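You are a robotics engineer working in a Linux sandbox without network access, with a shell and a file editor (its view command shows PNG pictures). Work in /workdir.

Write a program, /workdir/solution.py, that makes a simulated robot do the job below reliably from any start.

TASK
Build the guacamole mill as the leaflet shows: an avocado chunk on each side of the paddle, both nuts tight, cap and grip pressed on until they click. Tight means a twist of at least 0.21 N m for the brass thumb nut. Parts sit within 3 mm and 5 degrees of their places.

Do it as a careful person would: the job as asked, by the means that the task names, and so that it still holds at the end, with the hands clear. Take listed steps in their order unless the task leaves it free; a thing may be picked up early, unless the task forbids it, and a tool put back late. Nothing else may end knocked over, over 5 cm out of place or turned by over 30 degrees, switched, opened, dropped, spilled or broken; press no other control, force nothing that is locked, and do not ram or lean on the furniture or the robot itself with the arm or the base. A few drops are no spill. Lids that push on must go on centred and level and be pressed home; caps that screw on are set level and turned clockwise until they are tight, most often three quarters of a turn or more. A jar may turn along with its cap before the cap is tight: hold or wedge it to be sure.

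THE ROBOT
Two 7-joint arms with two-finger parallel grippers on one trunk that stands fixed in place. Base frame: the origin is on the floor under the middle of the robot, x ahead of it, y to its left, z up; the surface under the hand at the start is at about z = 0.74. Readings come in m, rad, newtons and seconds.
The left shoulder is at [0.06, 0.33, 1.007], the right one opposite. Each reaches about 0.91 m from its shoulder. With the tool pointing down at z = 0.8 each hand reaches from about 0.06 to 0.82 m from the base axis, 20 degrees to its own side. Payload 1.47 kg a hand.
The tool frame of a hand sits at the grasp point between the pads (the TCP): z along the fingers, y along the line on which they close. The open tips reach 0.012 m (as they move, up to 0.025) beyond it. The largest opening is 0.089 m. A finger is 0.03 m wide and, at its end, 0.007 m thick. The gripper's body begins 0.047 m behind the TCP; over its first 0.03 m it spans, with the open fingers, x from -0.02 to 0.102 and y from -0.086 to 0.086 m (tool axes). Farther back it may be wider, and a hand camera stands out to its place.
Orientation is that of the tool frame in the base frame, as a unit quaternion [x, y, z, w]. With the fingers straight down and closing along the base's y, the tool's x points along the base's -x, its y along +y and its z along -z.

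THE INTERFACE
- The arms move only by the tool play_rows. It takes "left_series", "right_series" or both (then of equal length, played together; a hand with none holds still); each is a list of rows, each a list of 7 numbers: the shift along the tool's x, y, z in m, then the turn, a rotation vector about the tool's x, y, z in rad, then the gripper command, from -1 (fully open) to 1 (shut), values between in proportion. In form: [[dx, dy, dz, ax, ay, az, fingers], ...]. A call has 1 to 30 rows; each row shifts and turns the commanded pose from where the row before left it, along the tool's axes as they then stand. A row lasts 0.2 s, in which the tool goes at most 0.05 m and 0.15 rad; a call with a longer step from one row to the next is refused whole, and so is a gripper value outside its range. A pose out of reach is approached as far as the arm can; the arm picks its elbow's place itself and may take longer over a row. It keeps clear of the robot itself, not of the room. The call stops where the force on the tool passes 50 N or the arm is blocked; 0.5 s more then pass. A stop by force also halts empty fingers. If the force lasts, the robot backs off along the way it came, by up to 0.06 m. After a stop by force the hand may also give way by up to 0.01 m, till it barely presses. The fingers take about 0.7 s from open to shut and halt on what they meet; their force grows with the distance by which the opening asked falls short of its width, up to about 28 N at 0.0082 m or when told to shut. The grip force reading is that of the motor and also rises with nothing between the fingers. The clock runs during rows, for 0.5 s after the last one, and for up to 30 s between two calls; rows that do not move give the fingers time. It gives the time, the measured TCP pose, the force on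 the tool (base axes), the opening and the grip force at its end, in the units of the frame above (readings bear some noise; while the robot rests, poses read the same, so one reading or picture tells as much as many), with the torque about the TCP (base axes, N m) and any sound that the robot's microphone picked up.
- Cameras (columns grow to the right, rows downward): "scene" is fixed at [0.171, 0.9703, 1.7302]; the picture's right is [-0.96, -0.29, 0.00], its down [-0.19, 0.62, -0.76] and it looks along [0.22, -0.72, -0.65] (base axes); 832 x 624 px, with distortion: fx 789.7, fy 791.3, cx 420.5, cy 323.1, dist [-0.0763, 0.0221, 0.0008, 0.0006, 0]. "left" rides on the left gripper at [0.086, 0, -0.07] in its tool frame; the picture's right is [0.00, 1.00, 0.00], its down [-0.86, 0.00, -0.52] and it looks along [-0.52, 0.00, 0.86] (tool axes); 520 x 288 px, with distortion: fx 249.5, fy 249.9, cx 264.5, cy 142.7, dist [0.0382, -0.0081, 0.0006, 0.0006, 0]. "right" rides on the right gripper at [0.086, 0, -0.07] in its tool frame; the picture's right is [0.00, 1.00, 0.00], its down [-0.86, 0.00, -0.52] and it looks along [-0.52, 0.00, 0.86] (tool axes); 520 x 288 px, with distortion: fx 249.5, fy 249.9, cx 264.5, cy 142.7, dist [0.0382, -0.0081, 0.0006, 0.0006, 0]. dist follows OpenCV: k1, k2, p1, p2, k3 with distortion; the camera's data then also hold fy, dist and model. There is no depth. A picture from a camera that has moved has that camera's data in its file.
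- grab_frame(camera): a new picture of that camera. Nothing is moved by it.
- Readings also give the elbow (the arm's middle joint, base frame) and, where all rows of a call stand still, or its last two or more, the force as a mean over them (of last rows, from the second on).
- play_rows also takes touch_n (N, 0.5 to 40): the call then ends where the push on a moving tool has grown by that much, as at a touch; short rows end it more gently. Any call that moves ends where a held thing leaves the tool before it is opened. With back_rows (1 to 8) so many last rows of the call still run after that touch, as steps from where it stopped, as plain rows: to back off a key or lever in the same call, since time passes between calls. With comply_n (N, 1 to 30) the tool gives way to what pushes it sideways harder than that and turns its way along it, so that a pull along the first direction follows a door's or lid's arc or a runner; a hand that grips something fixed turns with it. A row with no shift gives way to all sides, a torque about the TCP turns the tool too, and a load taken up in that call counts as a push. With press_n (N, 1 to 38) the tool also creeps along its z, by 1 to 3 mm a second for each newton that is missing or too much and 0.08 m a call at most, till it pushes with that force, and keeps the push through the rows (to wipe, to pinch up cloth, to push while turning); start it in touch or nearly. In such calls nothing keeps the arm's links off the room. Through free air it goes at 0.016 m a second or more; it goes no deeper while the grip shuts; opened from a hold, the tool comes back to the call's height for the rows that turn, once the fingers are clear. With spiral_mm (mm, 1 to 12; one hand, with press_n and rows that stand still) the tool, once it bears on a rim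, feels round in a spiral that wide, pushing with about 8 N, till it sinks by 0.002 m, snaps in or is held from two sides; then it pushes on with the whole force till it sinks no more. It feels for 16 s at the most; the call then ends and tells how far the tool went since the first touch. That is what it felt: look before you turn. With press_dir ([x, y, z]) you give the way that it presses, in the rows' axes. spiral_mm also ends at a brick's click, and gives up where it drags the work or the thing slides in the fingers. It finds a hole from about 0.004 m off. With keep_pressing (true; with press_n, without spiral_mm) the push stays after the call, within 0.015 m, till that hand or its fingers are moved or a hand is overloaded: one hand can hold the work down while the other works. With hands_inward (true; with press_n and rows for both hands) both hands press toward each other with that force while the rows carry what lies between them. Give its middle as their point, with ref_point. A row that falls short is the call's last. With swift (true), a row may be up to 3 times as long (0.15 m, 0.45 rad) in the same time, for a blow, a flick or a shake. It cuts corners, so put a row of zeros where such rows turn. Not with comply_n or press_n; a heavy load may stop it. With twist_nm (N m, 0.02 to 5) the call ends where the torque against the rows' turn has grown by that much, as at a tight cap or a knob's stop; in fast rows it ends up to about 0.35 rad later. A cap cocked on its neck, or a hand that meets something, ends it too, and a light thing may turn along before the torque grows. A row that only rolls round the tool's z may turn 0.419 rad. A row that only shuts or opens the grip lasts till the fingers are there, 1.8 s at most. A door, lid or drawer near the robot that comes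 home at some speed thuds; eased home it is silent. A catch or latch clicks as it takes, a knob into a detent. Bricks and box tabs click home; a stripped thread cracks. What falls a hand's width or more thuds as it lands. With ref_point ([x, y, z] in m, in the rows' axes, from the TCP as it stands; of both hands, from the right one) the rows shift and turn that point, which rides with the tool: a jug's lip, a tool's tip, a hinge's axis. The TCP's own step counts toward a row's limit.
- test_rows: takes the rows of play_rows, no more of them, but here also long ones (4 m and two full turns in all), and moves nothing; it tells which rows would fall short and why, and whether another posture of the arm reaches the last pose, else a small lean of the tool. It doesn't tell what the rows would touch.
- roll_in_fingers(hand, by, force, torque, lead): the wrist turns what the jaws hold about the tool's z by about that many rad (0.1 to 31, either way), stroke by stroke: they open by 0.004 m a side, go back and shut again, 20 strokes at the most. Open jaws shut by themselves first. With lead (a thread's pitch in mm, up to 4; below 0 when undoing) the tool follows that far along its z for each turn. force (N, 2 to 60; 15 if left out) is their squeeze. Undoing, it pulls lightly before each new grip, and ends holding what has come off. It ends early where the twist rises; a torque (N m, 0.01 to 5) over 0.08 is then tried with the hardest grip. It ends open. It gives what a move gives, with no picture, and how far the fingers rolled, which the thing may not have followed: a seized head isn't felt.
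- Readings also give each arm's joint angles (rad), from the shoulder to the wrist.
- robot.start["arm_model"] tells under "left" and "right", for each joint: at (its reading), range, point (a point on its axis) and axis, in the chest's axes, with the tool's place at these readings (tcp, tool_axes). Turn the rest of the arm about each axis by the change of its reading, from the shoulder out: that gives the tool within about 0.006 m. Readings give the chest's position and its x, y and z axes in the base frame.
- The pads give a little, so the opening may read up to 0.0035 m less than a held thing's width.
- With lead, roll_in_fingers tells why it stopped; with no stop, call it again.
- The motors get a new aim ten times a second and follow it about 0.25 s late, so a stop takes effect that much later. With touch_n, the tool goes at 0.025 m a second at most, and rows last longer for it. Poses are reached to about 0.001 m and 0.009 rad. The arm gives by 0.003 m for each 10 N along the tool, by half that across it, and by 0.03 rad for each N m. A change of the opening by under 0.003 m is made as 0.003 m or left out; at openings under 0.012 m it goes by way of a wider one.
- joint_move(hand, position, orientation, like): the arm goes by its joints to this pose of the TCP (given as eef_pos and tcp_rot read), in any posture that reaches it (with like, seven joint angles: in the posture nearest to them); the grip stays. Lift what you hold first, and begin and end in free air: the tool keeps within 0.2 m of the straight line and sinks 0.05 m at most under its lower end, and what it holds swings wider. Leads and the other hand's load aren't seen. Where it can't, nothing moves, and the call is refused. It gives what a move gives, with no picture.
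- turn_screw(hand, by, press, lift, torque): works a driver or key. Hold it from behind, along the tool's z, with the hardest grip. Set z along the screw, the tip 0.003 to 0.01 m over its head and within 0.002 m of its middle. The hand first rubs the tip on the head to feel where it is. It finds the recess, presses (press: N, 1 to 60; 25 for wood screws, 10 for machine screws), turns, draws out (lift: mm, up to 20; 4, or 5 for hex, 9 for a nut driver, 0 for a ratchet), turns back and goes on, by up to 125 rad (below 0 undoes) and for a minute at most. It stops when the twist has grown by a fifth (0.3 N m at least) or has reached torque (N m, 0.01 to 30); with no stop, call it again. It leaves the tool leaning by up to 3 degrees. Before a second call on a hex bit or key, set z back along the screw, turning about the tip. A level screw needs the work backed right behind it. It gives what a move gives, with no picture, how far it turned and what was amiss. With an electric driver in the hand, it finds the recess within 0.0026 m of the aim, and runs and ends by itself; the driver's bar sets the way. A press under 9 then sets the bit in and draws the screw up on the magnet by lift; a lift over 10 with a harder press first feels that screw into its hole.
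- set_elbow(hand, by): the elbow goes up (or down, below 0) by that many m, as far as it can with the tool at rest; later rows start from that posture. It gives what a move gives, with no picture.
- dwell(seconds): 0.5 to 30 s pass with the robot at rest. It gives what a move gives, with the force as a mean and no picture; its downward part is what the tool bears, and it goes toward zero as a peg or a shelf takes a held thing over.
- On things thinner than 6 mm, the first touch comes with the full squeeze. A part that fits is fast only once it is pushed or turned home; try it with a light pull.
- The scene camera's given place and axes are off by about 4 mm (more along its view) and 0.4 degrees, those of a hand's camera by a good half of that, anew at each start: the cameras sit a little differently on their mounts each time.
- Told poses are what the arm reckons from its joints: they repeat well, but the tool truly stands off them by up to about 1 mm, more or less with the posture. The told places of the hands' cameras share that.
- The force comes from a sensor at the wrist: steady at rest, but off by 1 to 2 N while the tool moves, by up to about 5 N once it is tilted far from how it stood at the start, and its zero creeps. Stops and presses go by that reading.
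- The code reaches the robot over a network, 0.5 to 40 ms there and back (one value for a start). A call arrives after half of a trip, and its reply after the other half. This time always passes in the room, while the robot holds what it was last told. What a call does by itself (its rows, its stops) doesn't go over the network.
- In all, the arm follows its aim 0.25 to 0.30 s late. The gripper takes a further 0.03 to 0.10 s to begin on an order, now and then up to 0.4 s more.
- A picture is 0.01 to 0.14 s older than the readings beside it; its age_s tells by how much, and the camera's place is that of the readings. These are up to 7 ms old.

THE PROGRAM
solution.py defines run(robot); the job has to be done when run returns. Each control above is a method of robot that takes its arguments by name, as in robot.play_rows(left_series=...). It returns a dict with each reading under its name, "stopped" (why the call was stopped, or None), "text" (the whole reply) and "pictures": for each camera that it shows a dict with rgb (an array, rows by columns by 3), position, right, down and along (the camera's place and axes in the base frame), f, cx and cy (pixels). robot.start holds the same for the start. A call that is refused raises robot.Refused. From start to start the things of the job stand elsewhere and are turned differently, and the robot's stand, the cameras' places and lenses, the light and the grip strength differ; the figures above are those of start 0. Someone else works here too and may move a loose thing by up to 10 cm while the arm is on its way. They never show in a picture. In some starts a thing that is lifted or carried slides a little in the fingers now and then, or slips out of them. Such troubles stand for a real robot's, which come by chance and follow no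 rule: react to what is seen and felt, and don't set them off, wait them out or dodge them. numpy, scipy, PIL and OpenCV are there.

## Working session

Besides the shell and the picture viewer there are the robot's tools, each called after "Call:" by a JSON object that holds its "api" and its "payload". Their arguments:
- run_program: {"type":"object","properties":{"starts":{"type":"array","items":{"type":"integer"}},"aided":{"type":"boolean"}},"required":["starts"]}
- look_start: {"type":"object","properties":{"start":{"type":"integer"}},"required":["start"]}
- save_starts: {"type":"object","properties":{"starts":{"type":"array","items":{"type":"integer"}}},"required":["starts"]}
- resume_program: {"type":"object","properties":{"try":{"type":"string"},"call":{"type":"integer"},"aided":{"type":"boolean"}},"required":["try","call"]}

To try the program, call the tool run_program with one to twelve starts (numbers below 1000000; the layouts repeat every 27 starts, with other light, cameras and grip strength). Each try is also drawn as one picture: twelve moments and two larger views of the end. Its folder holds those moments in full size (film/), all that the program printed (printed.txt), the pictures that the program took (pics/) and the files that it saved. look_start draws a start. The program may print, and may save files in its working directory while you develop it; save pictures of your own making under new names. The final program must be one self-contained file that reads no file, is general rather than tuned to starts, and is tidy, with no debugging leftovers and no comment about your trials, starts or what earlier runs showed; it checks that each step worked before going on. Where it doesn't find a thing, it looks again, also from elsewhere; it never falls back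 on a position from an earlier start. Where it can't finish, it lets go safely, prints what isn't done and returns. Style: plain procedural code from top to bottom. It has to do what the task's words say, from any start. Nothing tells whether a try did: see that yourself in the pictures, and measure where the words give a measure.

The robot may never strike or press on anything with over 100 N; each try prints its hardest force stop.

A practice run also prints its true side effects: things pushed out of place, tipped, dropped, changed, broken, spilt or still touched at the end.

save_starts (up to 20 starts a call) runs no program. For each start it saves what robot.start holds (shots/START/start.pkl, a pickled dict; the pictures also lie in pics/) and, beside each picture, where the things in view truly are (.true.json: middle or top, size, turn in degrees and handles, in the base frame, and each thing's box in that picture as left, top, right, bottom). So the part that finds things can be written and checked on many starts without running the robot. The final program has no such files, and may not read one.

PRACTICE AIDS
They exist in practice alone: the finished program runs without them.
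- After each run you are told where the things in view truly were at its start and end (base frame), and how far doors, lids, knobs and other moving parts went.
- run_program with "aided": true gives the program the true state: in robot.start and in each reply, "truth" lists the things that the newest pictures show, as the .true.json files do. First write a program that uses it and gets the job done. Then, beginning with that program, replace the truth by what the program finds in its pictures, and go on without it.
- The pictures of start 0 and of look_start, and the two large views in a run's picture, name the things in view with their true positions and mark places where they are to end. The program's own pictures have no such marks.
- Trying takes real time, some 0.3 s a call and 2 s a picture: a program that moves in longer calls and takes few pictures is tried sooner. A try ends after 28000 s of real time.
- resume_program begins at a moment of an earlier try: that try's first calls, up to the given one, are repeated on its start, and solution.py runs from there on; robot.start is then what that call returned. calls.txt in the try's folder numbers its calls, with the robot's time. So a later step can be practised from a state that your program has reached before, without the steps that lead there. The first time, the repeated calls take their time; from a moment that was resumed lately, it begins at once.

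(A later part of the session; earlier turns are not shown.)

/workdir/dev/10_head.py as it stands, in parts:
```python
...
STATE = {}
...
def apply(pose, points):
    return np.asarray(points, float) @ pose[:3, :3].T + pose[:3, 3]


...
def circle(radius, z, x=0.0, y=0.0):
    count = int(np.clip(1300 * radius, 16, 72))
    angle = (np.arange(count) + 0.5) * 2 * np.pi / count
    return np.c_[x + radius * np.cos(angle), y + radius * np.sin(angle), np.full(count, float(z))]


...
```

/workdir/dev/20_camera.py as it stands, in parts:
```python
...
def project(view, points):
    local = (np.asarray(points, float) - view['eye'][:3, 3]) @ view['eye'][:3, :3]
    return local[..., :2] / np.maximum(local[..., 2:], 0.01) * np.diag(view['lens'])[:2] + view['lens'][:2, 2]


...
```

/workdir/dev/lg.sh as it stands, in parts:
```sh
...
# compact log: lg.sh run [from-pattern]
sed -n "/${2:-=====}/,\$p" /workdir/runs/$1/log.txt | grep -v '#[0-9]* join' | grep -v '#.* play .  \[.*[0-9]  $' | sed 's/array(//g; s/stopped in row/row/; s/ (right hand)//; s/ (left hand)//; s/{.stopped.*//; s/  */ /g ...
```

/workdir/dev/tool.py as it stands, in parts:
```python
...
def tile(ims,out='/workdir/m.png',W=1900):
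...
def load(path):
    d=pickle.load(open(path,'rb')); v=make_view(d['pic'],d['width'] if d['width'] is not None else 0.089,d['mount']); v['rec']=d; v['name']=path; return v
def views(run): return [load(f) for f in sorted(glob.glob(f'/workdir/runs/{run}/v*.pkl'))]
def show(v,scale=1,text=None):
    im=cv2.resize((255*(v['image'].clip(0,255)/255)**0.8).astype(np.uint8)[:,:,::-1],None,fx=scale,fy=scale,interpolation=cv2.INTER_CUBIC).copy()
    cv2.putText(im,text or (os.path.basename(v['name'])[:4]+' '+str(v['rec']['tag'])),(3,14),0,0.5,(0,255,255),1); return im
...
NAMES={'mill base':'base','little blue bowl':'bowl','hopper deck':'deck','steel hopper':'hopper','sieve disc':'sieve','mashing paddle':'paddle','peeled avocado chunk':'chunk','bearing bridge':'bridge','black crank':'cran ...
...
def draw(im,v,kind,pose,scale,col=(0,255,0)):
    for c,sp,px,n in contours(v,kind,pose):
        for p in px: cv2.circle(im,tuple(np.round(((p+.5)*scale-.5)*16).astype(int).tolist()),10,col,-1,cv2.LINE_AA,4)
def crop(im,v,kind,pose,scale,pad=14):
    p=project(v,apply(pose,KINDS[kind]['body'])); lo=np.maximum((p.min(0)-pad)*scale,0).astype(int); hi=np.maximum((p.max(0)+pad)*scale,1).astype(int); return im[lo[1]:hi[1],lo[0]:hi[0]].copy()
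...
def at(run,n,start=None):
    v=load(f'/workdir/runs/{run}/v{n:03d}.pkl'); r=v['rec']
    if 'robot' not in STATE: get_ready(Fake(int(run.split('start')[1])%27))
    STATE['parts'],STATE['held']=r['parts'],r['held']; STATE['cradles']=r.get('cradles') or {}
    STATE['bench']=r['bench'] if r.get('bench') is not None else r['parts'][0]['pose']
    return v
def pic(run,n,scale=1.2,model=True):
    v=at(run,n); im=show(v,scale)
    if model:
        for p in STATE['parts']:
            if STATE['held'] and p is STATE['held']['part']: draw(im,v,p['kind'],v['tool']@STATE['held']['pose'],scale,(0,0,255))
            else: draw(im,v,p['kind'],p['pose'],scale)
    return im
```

View /workdir/m.png

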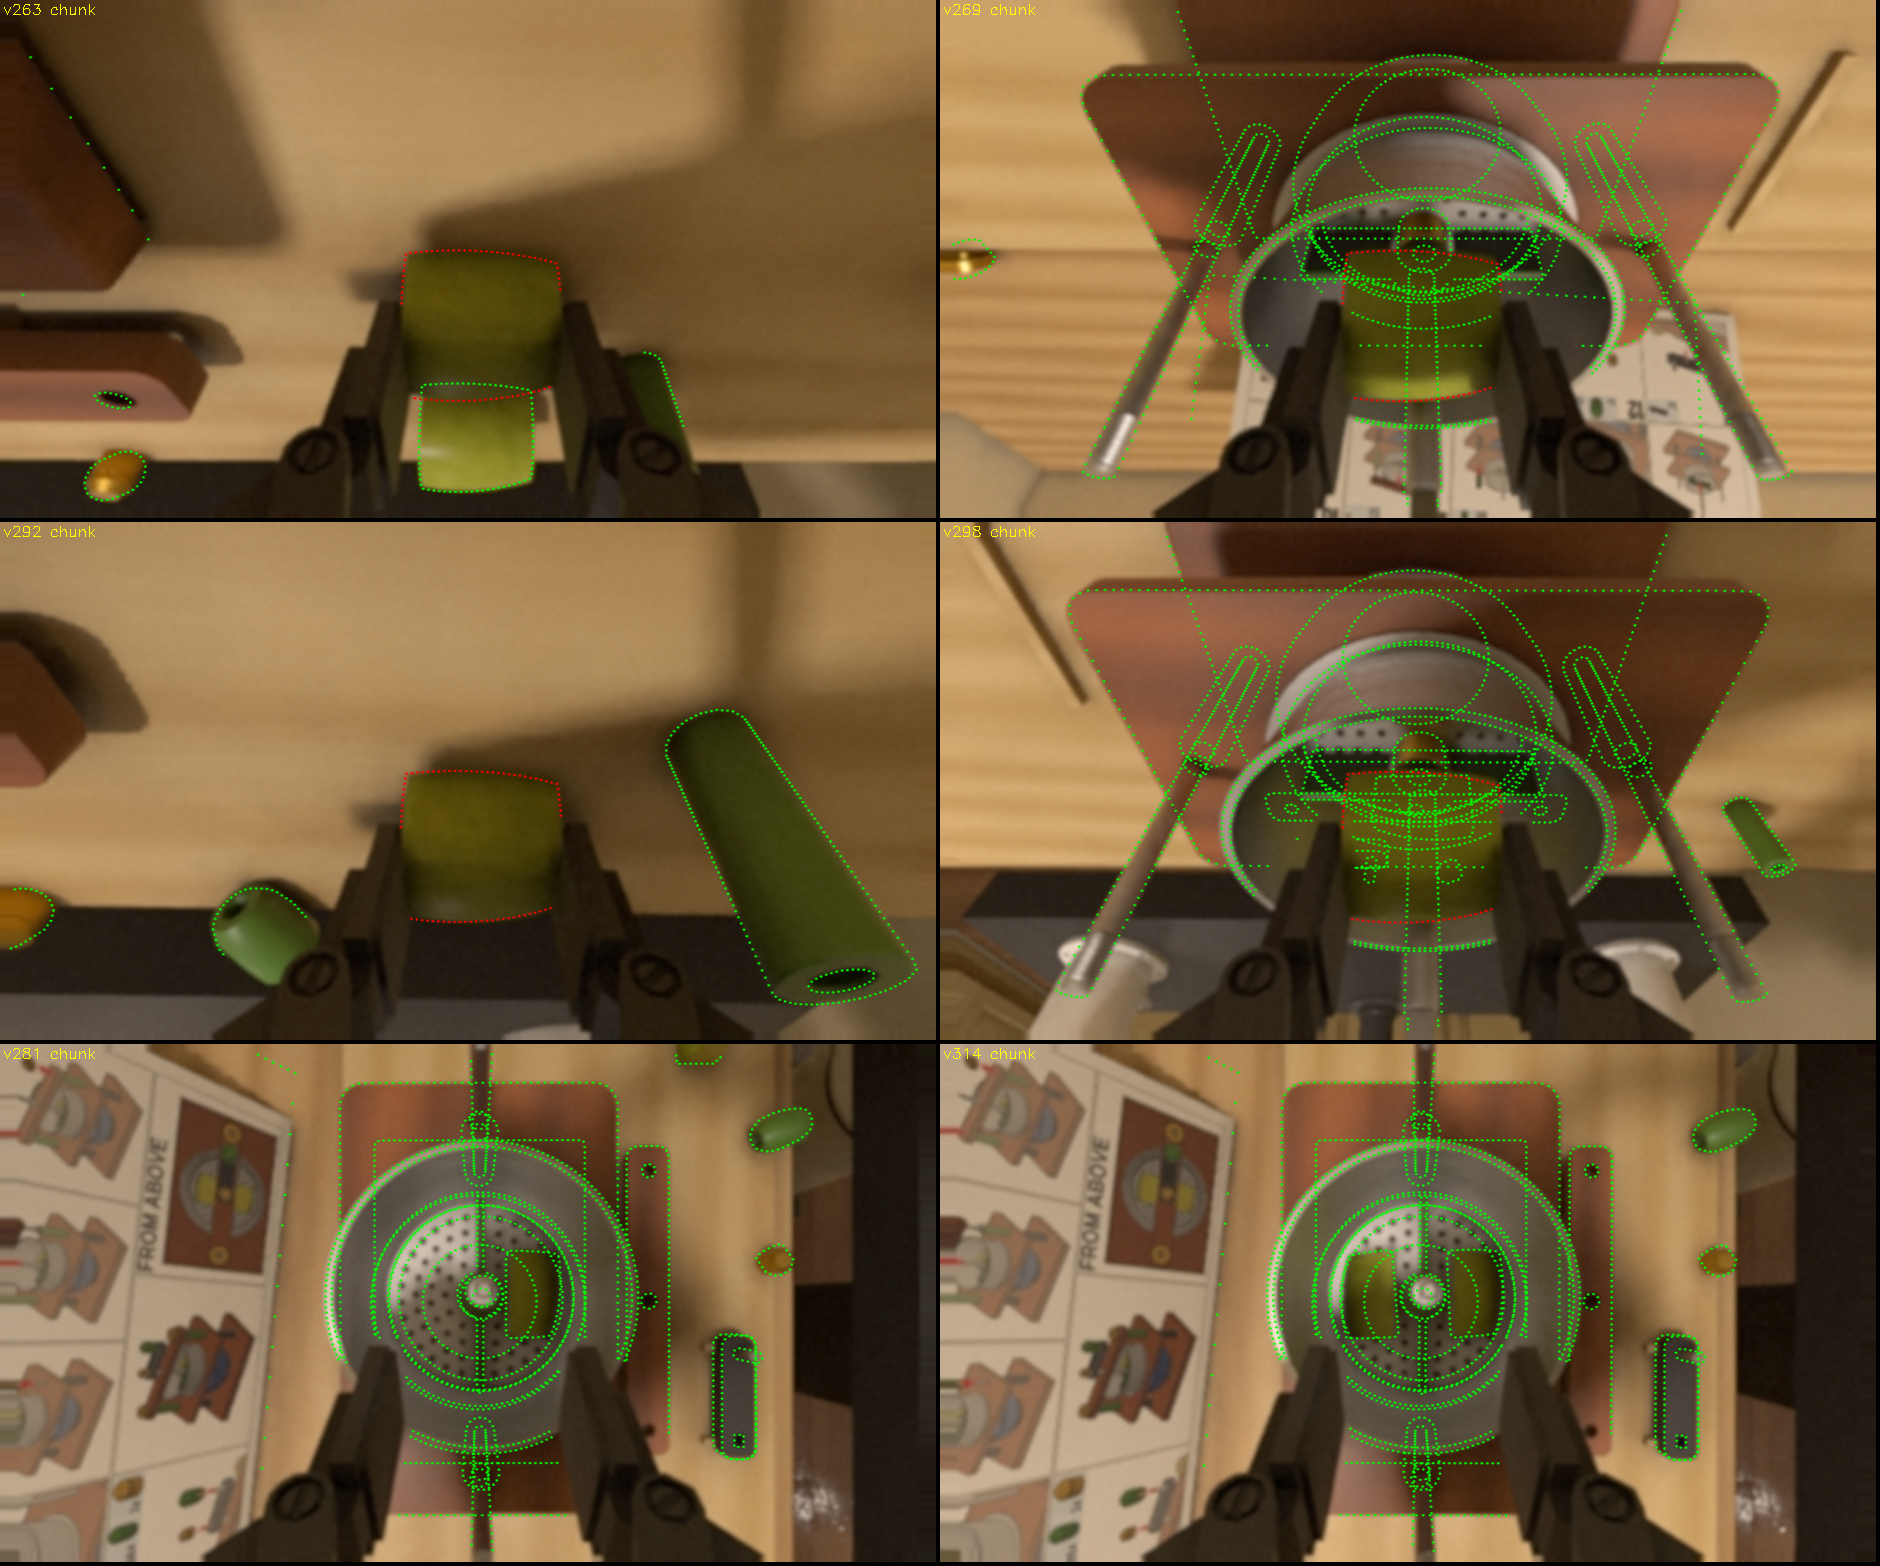

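```bash
cd /workdir; sed -n '807,1135p' runs/023_start65/log.txt | grep -v '#[0-9]* join' | grep -v '#.* play .  \[.*[0-9]  $' | grep -v ' line ' | sed 's/array(//g; s/stopped in row/row/; s/ (right hand)//; s/  */ /g' | cut -c1-160
```

```text
1130.6 ===== crank checkpoint 535 real 61712
1133.3 #537 look right
1133.3 close look crank [(0.88, [0.3221, 0.01 , 0.7581]), 0)]
1133.3 plan right 0.9 0.046 tool lean 0
1136.7 #540 look right
1136.7 hover crank 0.59 [0. 0.0005 0.0089] 0
1139.5 #542 play r {'touch_n': 4} [0.322 0.0174 0.8076] F [0.4, 0.9, -0.7] T [-0.12, 0.03, 0.0] w 0.0456 0.1 
1141.5 #543 play r {'touch_n': 4} [0.3223 0.0172 0.7872] F [0.6, 1.0, -0.5] T [-0.15, 0.06, 0.0] w 0.0456 0.1 
1142.4 #545 look right
1142.4 in hand 0.4 [-0.0007 -0.0001 0.0002] [0.0304 0.3632 0.2534]
1148.8 #551 look right
1148.8 in hand 0.39 [0.0001 0.0001 0. ] [-0.0289 -0.0082 -0.1498]
1148.8 in hand 0.41 [ 0.0005 0.0001 -0.0005] [-0.0085 -0.2039 -0.3573]
1157.4 #556 play r {'touch_n': 4} [ 0.5099 -0.0855 0.9938] F [0.8, 0.9, -0.3] T [-0.12, 0.09, 0.0] w 0.0242 27.6 row 15: TOUCH {'stopped in row 15 (right hand)'
1157.4 height 0.0116 [0.0002 0.0007]
1158.7 #557 play r {'touch_n': 4} [ 0.5103 -0.086 0.9937] F [0.7, 1.1, -0.1] T [-0.13, 0.09, 0.0] w 0.0242 28.1 row 4: TOUCH {'stopped in row 4 (right hand)': "
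1158.7 height 0.0115 [0.0005 0.0002]
1170.7 #568 play r {'touch_n': 4} [ 0.5101 -0.0852 0.9937] F [0.7, 1.2, 0.9] T [-0.11, 0.09, 0.0] w 0.0242 27.4 row 5: TOUCH {'stopped in row 5 (right hand)': "
1170.7 height 0.0114 [0.0003 0.0009]
1182.6 #579 play r {'touch_n': 4} [ 0.5094 -0.0859 0.994 ] F [0.8, 1.1, 1.0] T [-0.11, 0.08, 0.0] w 0.0242 28.6 row 4: TOUCH {'stopped in row 4 (right hand)': "
1182.6 height 0.0115 [-0.0006 0. ]
1187.4 #580 play r {'touch_n': 12} [ 0.5095 -0.085 0.9937] F [0.9, 1.6, 8.2] T [0.07, 0.1, 0.01] w 0.0242 27.7 
1188.8 #581 play r {'touch_n': 4} [ 0.5098 -0.0855 0.994 ] F [0.8, 1.3, 1.2] T [-0.11, 0.11, 0.0] w 0.0242 27.9 row 4: TOUCH {'stopped in row 4 (right hand)': "
1188.8 height 0.0116 [-0.0001 0.0005]
1200.7 #592 play r {'touch_n': 4} [ 0.51 -0.0865 0.9941] F [0.8, 1.4, 0.9] T [-0.12, 0.1, 0.01] w 0.0242 27.8 row 5: TOUCH {'stopped in row 5 (right hand)': "th
1200.7 height 0.0115 [ 0.0001 -0.0007]
1212.6 #603 play r {'touch_n': 4} [ 0.5102 -0.0864 0.9941] F [0.5, 2.3, 0.3] T [-0.19, 0.09, -0.01] w 0.0242 27.7 row 4: TOUCH {'stopped in row 4 (right hand)':
1212.6 height 0.0115 [ 0.0001 -0.0006]
1224.5 #614 play r {'touch_n': 4} [ 0.5098 -0.0865 0.9942] F [1.0, 3.0, 0.4] T [-0.14, 0.12, 0.0] w 0.0242 28.1 row 4: TOUCH {'stopped in row 4 (right hand)': "
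1224.5 height 0.0116 [-0.0003 -0.0008]
1229.3 #615 play r {'touch_n': 12} [ 0.51 -0.0867 0.9939] F [0.6, 2.8, 7.8] T [0.12, 0.12, 0.01] w 0.0242 28.3 
1230.5 #616 play r {'touch_n': 4} [ 0.5096 -0.0866 0.9941] F [1.0, 2.6, 0.7] T [-0.05, 0.14, 0.0] w 0.0242 28.3 row 4: TOUCH {'stopped in row 4 (right hand)': "
1230.5 height 0.0115 [-0.0006 -0.0009]
1242.3 #627 play r {'touch_n': 4} [ 0.5094 -0.0865 0.9942] F [0.3, 2.8, 0.3] T [-0.1, 0.09, 0.02] w 0.0242 28.2 row 4: TOUCH {'stopped in row 4 (right hand)': "
1242.3 height 0.0115 [-0.0008 -0.0009]
1252.8 SETBACK the crank does not go into its place
1252.8 #638 look right
1252.8 #639 look left
1255.8 #640 play r {'touch_n': 6} [ 0.5094 -0.0873 1.0375] F [1.0, 1.2, -1.2] T [-0.18, 0.12, 0.0] w 0.0242 27.4 
1255.8 #641 look right
1255.8 in hand 0.44 [0.0001 0. 0.0002] [-0.0184 0.3502 -0.1511]
1255.8 in hand 0.45 [ 0.0005 0. -0.0004] [ 0.0124 0.1729 -0.2413]
1263.8 #646 play r {'touch_n': 4} [0.3225 0.0168 0.7873] F [0.5, 1.3, -0.1] T [-0.2, 0.06, 0.0] w 0.0242 27.7 row 10: TOUCH {'stopped in row 10 (right hand)': "
1267.5 ===== crank checkpoint 649 real 62119
1269.1 #651 look right
1269.1 close look crank [(0.86, [0.3217, 0.0097, 0.7581]), 0)]
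1269.1 plan right 1.82 0.046 tool lean 0
1272.9 #653 look right
1272.9 measure bridge 0.68 [ 0.5096 -0.0614 0.9212] [ 0.0001 -0.0001 -0. ] -178.8
1276.5 #656 look right
1276.5 hover crank 0.55 [ 0.0008 -0.0001 0.0088] 0
1279.3 #658 play r {'touch_n': 4} [0.3226 0.0166 0.8074] F [0.6, 1.7, -0.5] T [-0.24, 0.06, 0.01] w 0.046 0.1 
1281.2 #659 play r {'touch_n': 4} [0.3226 0.0168 0.7874] F [0.8, 1.4, -0.6] T [-0.2, 0.09, 0.01] w 0.046 0.1 
1282.4 #661 look right
1282.4 in hand 0.39 [-0.0002 -0. -0.0002] [-0.0106 0.1771 -0.0159]
1289.0 #667 look right
1289.0 in hand 0.39 [-0. -0. -0.0001] [ 0.0374 -0.1712 -0.2519]
1289.0 in hand 0.41 [ 0.0006 -0.0001 -0.0006] [ 0.0205 -1.2466 -0.0783]
1295.7 #672 play r {'touch_n': 4} [ 0.5114 -0.0846 1.0043] F [0.7, 1.5, -0.1] T [-0.2, 0.08, 0.0] w 0.0242 27.4 row 7: TOUCH {'stopped in row 7 (right hand)': "
1295.7 height 0.0212 [0.0015 0.0005]
1297.0 #673 play r {'touch_n': 4} [ 0.5111 -0.0844 1.0043] F [0.7, 1.1, 0.3] T [-0.15, 0.09, 0.0] w 0.0242 28.5 row 4: TOUCH {'stopped in row 4 (right hand)': "
1297.0 height 0.0212 [0.0012 0.0007]
1309.0 #684 play r {'touch_n': 4} [ 0.5104 -0.0842 1.0043] F [1.1, 1.6, -0.3] T [-0.2, 0.14, 0.0] w 0.0242 27.6 row 4: TOUCH {'stopped in row 4 (right hand)': "
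1309.0 height 0.0212 [0.0002 0.0009]
1319.6 feel [ 0. -0.625 7.225] [0.1625 0.0425 0.0025] [-0.0052 0.0011 0. ]
1323.7 #696 play r {'touch_n': 4} [ 0.5087 -0.0846 0.9821] F [1.0, 1.6, 2.8] T [-0.1, 0.1, 0.0] w 0.0242 27.6 
1323.7 height -0.0011 [-0.0015 0.0004]
1327.0 ===== crank checkpoint 699 real 62261
1329.0 #701 look right
1329.0 measure bridge 0.41 [ 0.5092 -0.0614 0.9212] [-0.0004 -0. -0. ] -178.7
1329.0 measure crank 0.48 [ 0.5078 -0.0624 0.9562] [ 0.0001 -0.0014 -0. ] 5.6
1329.0 off crank 0.0017 4.3
1329.0 ===== cap checkpoint 701 real 62265
1333.1 #703 look right
1333.1 close look cap [(0.81, [ 0.2888, -0.0882, 0.761 ]), 0)]
1333.1 plan right 2.21 0.040999999999999995 tool lean 0
1342.4 #706 look right
1342.4 hover cap 0.69 [-0.0001 -0. 0. ] 0
1345.4 #708 play r {'touch_n': 4} [ 0.289 -0.088 0.8004] F [0.2, 1.6, -0.6] T [-0.22, 0.0, 0.0] w 0.041 0.1 
1347.3 #709 play r {'touch_n': 4} [ 0.2884 -0.0879 0.7799] F [0.6, 1.2, -0.4] T [-0.17, 0.07, 0.01] w 0.041 0.1 
1348.7 #711 look right
1348.7 in hand 0.86 [-0.0005 -0. 0. ] [-0.0283 0.0257 0.0017]
1354.9 #716 look right
1354.9 in hand 0.92 [-0. 0.0001 0.0001] [ 0.0198 0.0431 -0.0143]
1354.9 in hand 0.92 [-0.0003 0.0001 0.0004] [ 0.0125 0.2454 -0.0261]
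1363.5 #721 play r {'touch_n': 4} [ 0.5079 -0.0624 0.9975] F [0.4, 1.3, 0.3] T [-0.18, 0.03, 0.01] w 0.0183 27.8 row 13: TOUCH {'stopped in row 13 (right hand)'
1363.5 height 0.0017 [0.0003 0.0001]
1364.7 #722 play r {'press_n': 13} [ 0.5083 -0.0611 0.9959] F [0.0, 1.7, 10.7] T [-0.18, 0.09, 0.0] w 0.0183 27.9 {'heard': 'snap'}
1368.6 ===== cap checkpoint 725 real 62339
1370.5 #727 look right
1370.5 measure bridge 0.55 [ 0.5098 -0.0614 0.9212] [ 0.0006 0. -0. ] -178.8
1370.5 measure cap 0.92 [ 0.509 -0.0635 0.9682] [-0.0002 -0.0028 0. ] 31.2
1370.5 off cap 0.0013 0.0
1370.5 ===== grip checkpoint 727 real 62343
1374.8 #729 look right
1374.8 close look grip [(0.91, [ 0.2891, -0.183 , 0.7647]), 90)]
1374.8 plan right 7.09 0.048 tool lean 30
1381.8 #733 look right
1381.8 hover grip 0.56 [ 0.0002 -0.0002 -0.0002] 90
1384.8 #735 play r {'touch_n': 4} [ 0.29 -0.1825 0.8031] F [0.4, 1.4, -0.3] T [-0.18, 0.03, 0.1] w 0.0484 0.1 
1386.7 #736 play r {'touch_n': 4} [ 0.2902 -0.1827 0.7837] F [0.5, 1.2, -0.5] T [-0.14, 0.05, 0.08] w 0.0484 0.0 
1387.9 #738 look right
1387.9 in hand 0.59 [-0.0013 -0. 0. ] [-0.0157 -0.1882 -0.0213]
1397.3 #744 look right
1397.3 in hand 0.53 [0.0001 0.0001 0. ] [-0.0229 -0.2283 -0.0219]
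1397.3 in hand 0.86 [ 0.0031 0.0001 -0.0013] [ -0.0612 -10.4896 -0.0448]
1399.7 SETBACK the robot refused a call: it found no way there; nothing moved
1399.7 #747 look right
1399.7 #748 look left
1399.7 #749 look right
1399.7 in hand 0.89 [ 0.0001 -0. 0.0001] [-0.0502 -0.156 -0.0008]
1399.7 in hand 0.86 [ 0.0006 -0.0001 0.0008] [-0.0773 -0.6111 -0.019 ]
1409.3 #753 play r {'touch_n': 4} [ 0.287 -0.1838 0.7848] F [0.3, 1.3, -0.1] T [-0.21, 0.06, 0.06] w 0.0257 27.8 row 10: TOUCH {'stopped in row 10 (right hand)'
1412.9 ===== grip checkpoint 756 real 62413
1416.2 #758 look right
1416.2 close look grip [(0.89, [ 0.2925, -0.1825, 0.7648]), 90)]
1416.2 plan right 7.6 0.048 tool lean 30
1422.4 #760 look right
1422.4 measure bridge 0.58 [ 0.5095 -0.0614 0.9212] [-0.0003 -0. -0. ] -178.9
1422.4 measure crank 0.49 [ 0.5087 -0.0628 0.9562] [ 0.0006 -0.0005 0. ] 7.3
1429.8 #764 look right
1429.8 hover grip 0.9 [-0. 0.0001 0.0001] 90
1435.8 #766 play r {'touch_n': 4} [ 0.2936 -0.1819 0.8039] F [0.5, 1.2, -0.3] T [-0.15, 0.05, 0.08] w 0.0476 0.1 
1437.7 #767 play r {'touch_n': 4} [ 0.2928 -0.1818 0.7838] F [-0.2, 0.9, -0.3] T [-0.11, -0.02, 0.09] w 0.0476 0.0 
1438.9 #769 look right
1438.9 in hand 0.59 [-0.0003 0. 0.0001] [-0.0023 0.0141 -0.0348]
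1447.0 #773 look right
1447.0 in hand 0.41 [ 0. -0. 0.0004] [ 0.056 0.0351 -0.0187]
1447.0 in hand 0.4 [-0.0006 0.0001 0.0009] [0.0082 4.7467 0.0132]
1454.0 #778 play r {'touch_n': 4} [ 0.5187 -0.1431 1.0003] F [-0.6, 3.3, -2.0] T [-0.04, -0.06, -0.01] w 0.0257 27.3 row 8: TOUCH {'heard': 'pop', 'stopped in r
1454.0 height 0.0146 [-0.0003 0.0002]
1455.1 #779 play r {'touch_n': 4} [ 0.5191 -0.1431 1. ] F [-0.6, 3.3, -1.6] T [-0.07, -0.05, -0.01] w 0.0257 27.4 row 3: TOUCH {'stopped in row 3 (right hand)':
1455.1 height 0.0144 [0.0002 0.0002]
1459.8 #780 play r {'touch_n': 12} [ 0.5198 -0.1447 0.9947] F [-0.4, 1.5, 1.7] T [0.0, -0.03, 0.0] w 0.0257 27.6 
1461.1 #781 play r {'touch_n': 4} [ 0.5201 -0.1447 0.994 ] F [0.0, 2.4, 1.5] T [-0.01, -0.03, 0.01] w 0.0257 28.1 row 4: TOUCH {'stopped in row 4 (right hand)':
1461.1 height 0.0085 [ 0.0014 -0.0013]
1462.3 #782 play r {'touch_n': 4} [ 0.5199 -0.1449 0.9932] F [0.1, 2.4, 1.9] T [0.01, -0.04, 0.0] w 0.0257 27.7 row 3: TOUCH {'stopped in row 3 (right hand)': "
1462.3 height 0.0076 [ 0.0012 -0.0016]
1467.0 #783 play r {'touch_n': 12} [ 0.5201 -0.1454 0.9908] F [-0.5, 1.5, 6.0] T [0.05, -0.02, 0.01] w 0.0257 28.0 
1468.2 #784 play r {'touch_n': 4} [ 0.5204 -0.1451 0.9895] F [-1.4, 0.6, 8.7] T [0.07, -0.04, -0.03] w 0.0257 28.0 
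1468.2 height 0.0039 [ 0.0018 -0.0017]
1472.8 ===== cap checkpoint 787 real 62568
1477.6 #791 look right
1477.6 measure bridge 0.57 [ 0.5094 -0.0614 0.9212] [-0. -0. -0.] -178.8
1477.6 measure cap 0.81 [ 0.5099 -0.0642 0.9682] [ 0.0012 -0.0007 0. ] 31.2
1495.1 #795 play r {'touch_n': 4} [ 0.5099 -0.064 1.0163] F [0.6, 1.8, -0.5] T [-0.26, 0.07, 0.01] w 0.0406 0.0 
1497.1 #796 play r {'touch_n': 4} [ 0.5098 -0.0637 0.9961] F [0.4, 1.5, -0.6] T [-0.21, 0.03, 0.01] w 0.0406 0.1 
1499.4 #798 play r {'press_n': 13} [ 0.5105 -0.0632 0.9946] F [-2.3, 1.0, 12.2] T [-0.27, 0.17, 0.0] w 0.0187 27.4 {'heard': 'snap'}
1503.1 ===== cap checkpoint 801 real 62615
1506.2 #803 look right
1506.2 measure bridge 0.58 [ 0.5094 -0.0614 0.9212] [ 0. 0. -0.] -178.8
1506.2 measure cap 0.81 [ 0.5106 -0.0635 0.9682] [-0.0001 -0.0001 0. ] -178.8
1506.2 off cap 0.002 0.0
1506.2 ===== grip checkpoint 803 real 62618
1507.1 #805 look right
1507.1 measure bridge 0.57 [ 0.5094 -0.0614 0.9212] [ 0. 0. -0.] -178.8
1507.1 measure grip 0.0 [ 0.5184 -0.126 0.9682] [0. 0. 0.] -82.6
1518.1 #811 play r {'touch_n': 2.5} [ 0.5026 -0.1189 0.9804] F [0.0, 3.6, -1.9] T [-0.02, -0.29, -0.51] w 0.0581 0.0 
1518.1 #812 look right
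1521.0 #815 look right
1524.5 SETBACK the grip does not click
1524.5 #818 look right
1524.5 #819 look left
1524.5 ===== grip checkpoint 819 real 62652
1528.5 #822 look right
1528.5 measure bridge 0.59 [ 0.5095 -0.0614 0.9212] [ 0.0001 0. -0. ] -178.7
1528.5 measure grip 0.0 [ 0.5186 -0.126 0.9682] [0. 0. 0.] -82.5
1538.0 #827 play r {'touch_n': 2.5} [ 0.5023 -0.1189 0.9793] F [0.0, 4.2, -2.0] T [-0.03, -0.32, -0.58] w 0.0581 0.1 
1538.0 #828 look right
1540.8 #831 look right
1544.8 SETBACK the grip does not click
1544.8 #834 look right
1544.8 #835 look left
1544.8 ===== grip checkpoint 835 real 62684
```

```bash
cd /workdir; cat > /tmp/r2.py <<'E'
exec(open('/workdir/dev/tool.py').read())
run='023_start65'
for n in (551,638,667,701,727,760,791,805,822):
    try: v=load(f'/workdir/runs/{run}/v{n:03d}.pkl')
    except Exception: continue
    print(n,[(NAMES[t['name']],np.round(t['centre'],4).tolist(),t['yaw'],t['tilt']) for t in v['rec']['truth'] if t['name'] in NAMES and NAMES[t['name']] in('crank','paddle','bridge','grip','cap')])
tile([pic(run,n,1.2) for n in (545,551,638,667,701,738,744,769,773,791,805,812)])
E
python3 /tmp/r2.py
```

```text
551 [('paddle', [0.509, -0.062, 0.914], -89.0, 0), ('bridge', [0.509, -0.061, 0.928], 91.0, 0), ('crank', [0.511, -0.094, 1.031], -89.0, 0)]
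638 [('paddle', [0.509, -0.062, 0.914], -88.0, 1), ('bridge', [0.509, -0.061, 0.928], 91.0, 0), ('crank', [0.51, -0.095, 0.984], -88.0, 1)]
667 [('paddle', [0.509, -0.06, 0.914], -82.0, 2), ('bridge', [0.509, -0.061, 0.928], 91.0, 0), ('crank', [0.511, -0.094, 1.031], -89.0, 0)]
701 [('paddle', [0.509, -0.061, 0.914], -84.0, 2), ('bridge', [0.509, -0.061, 0.928], 91.0, 0), ('crank', [0.511, -0.095, 0.968], -84.0, 7)]
727 [('paddle', [0.509, -0.061, 0.914], -84.0, 2), ('bridge', [0.509, -0.061, 0.928], 91.0, 0), ('crank', [0.513, -0.095, 0.97], -82.0, 4)]
760 [('paddle', [0.509, -0.061, 0.914], -84.0, 2), ('bridge', [0.509, -0.061, 0.928], 91.0, 0), ('crank', [0.513, -0.095, 0.97], -82.0, 4)]
791 [('paddle', [0.51, -0.061, 0.914], -85.0, 2), ('bridge', [0.509, -0.061, 0.928], 91.0, 0), ('crank', [0.513, -0.095, 0.968], -85.0, 7)]
805 [('paddle', [0.51, -0.061, 0.914], -85.0, 3), ('bridge', [0.509, -0.061, 0.928], 91.0, 0), ('crank', [0.513, -0.095, 0.969], -85.0, 4)]
822 [('paddle', [0.51, -0.062, 0.914], -81.0, 0), ('bridge', [0.509, -0.061, 0.928], 91.0, 0), ('crank', [0.517, -0.092, 0.971], -77.0, 2)]
```

View /workdir/m.png

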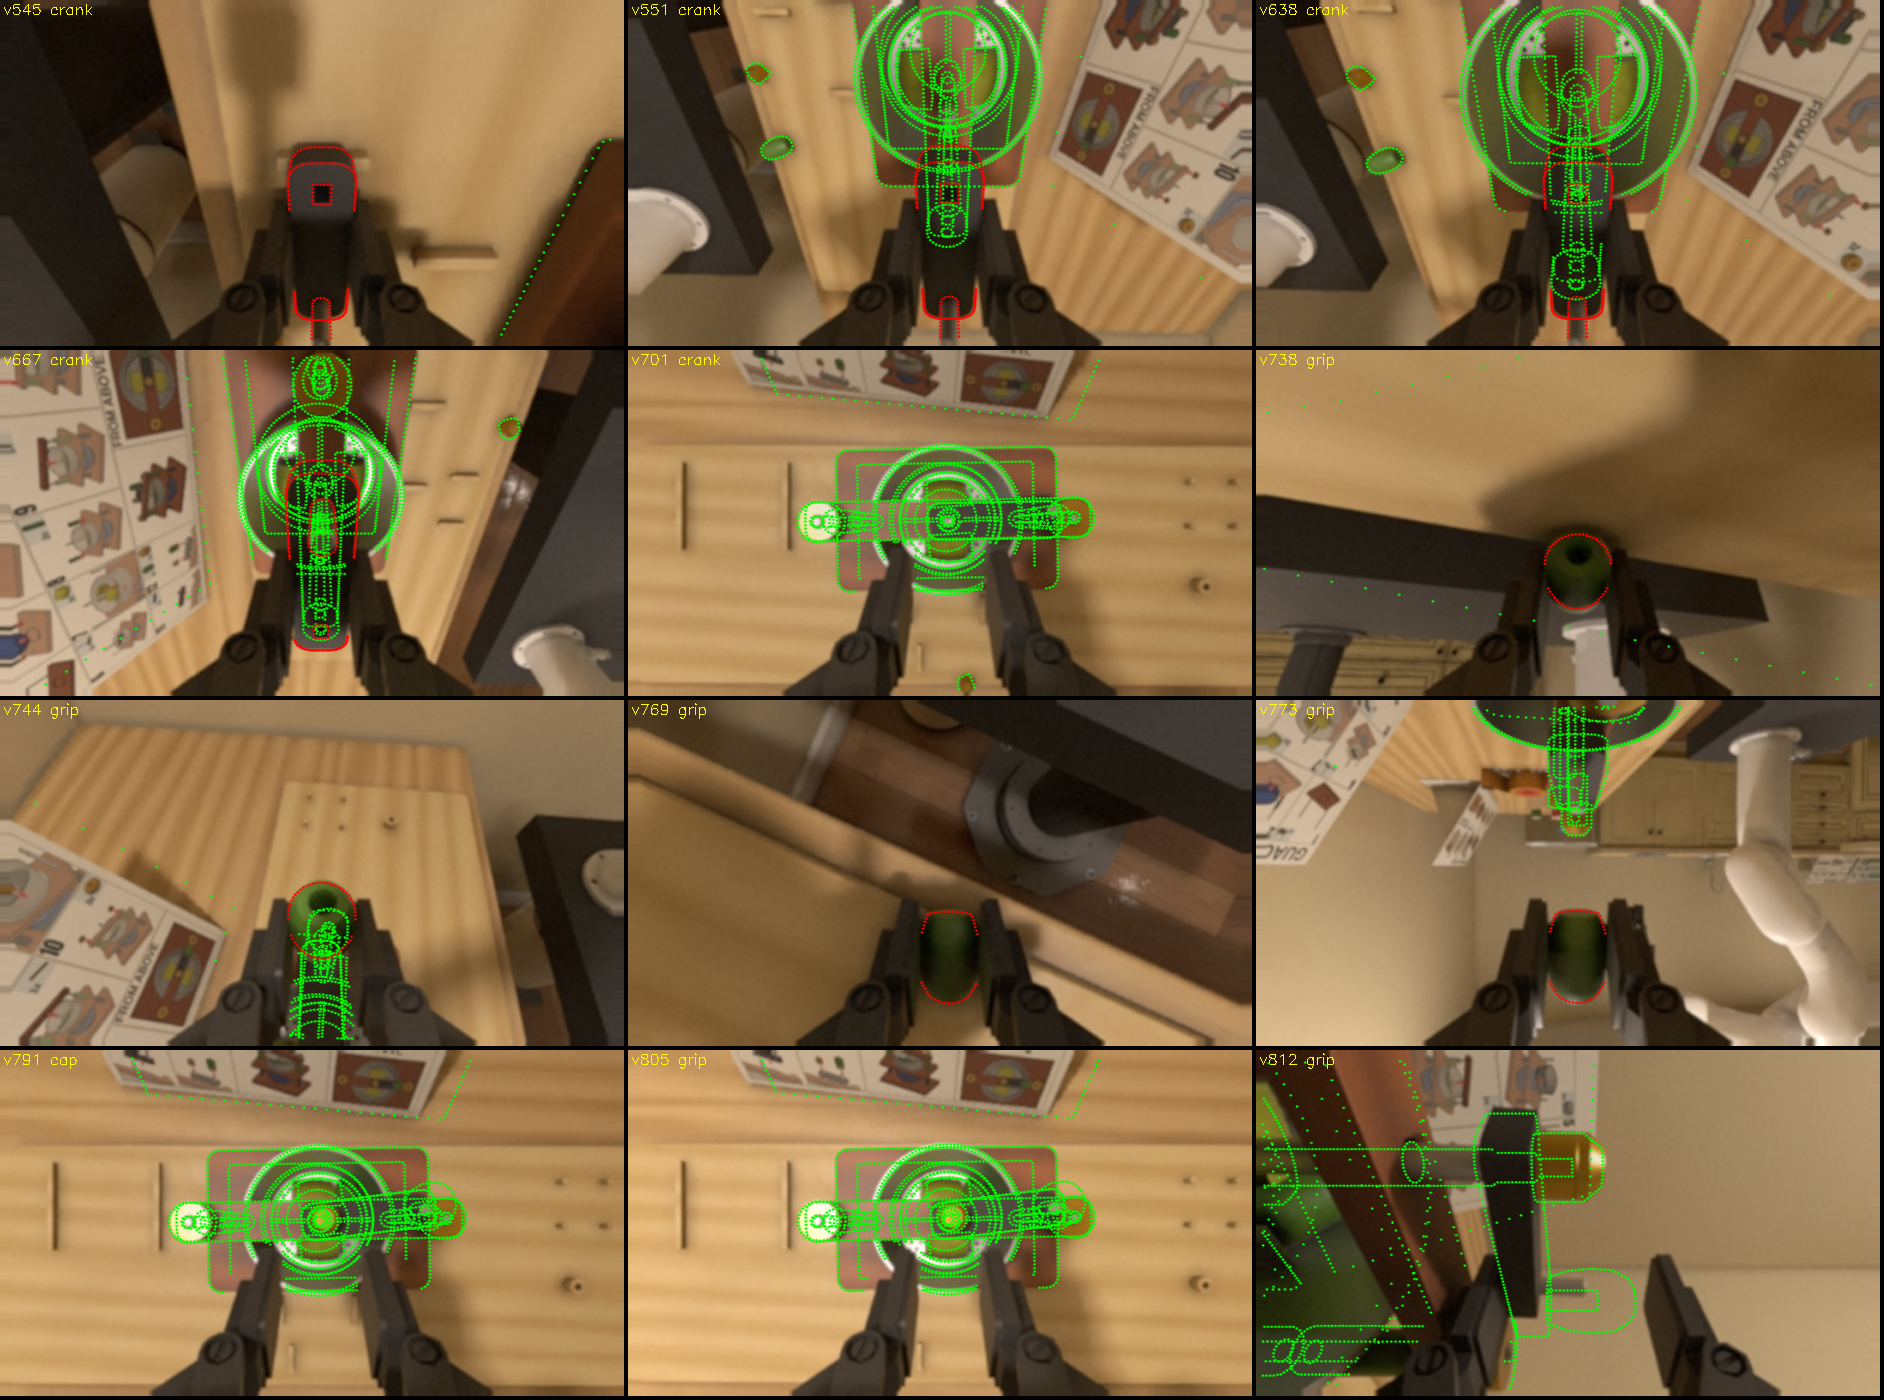

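```bash
cd /workdir; cat > /tmp/r3.py <<'E'
exec(open('/workdir/dev/tool.py').read())
ims=[]
def both(run,n,sc=5):
    v=at(run,n); g=[p for p in STATE['parts'] if p['kind']=='grip'][0]
    pose=v['tool']@STATE['held']['pose'] if STATE['held'] and STATE['held']['part'] is g else g['pose']
    v['image']=v['image']*1.5
    im=show(v,sc); c=crop(im,v,'grip',pose,sc,12)
    if c.size<100: return
    p=project(v,apply(pose,[[0,0,0],[0,0,0.035]])); draw(im,v,'grip',pose,sc); cv2.circle(im,tuple((p[0]*sc).astype(int).tolist()),4,(0,0,255),-1)
    d=crop(im,v,'grip',pose,sc,12); o=np.hstack([c,d]); cv2.putText(o,'%s %d'%(run[-2:],n),(3,14),0,0.5,(0,255,255),1); ims.append(o)
for n in (292,729,733,738,744,758,764,769,773): both('023_start65',n,4 if n not in (738,744,769,773) else 3)
import glob
for run in ('021_start6','022_start6'):
    for f in sorted(glob.glob(f'/workdir/runs/{run}/v*.pkl')):
        d=pickle.load(open(f,'rb'))
        if d['tag']=='grip' and d['hand']=='right' and len(ims)<24: both(run,int(f[-7:-4]),3)
tile(ims)
E
python3 /tmp/r3.py
```

```text
(no output)
```

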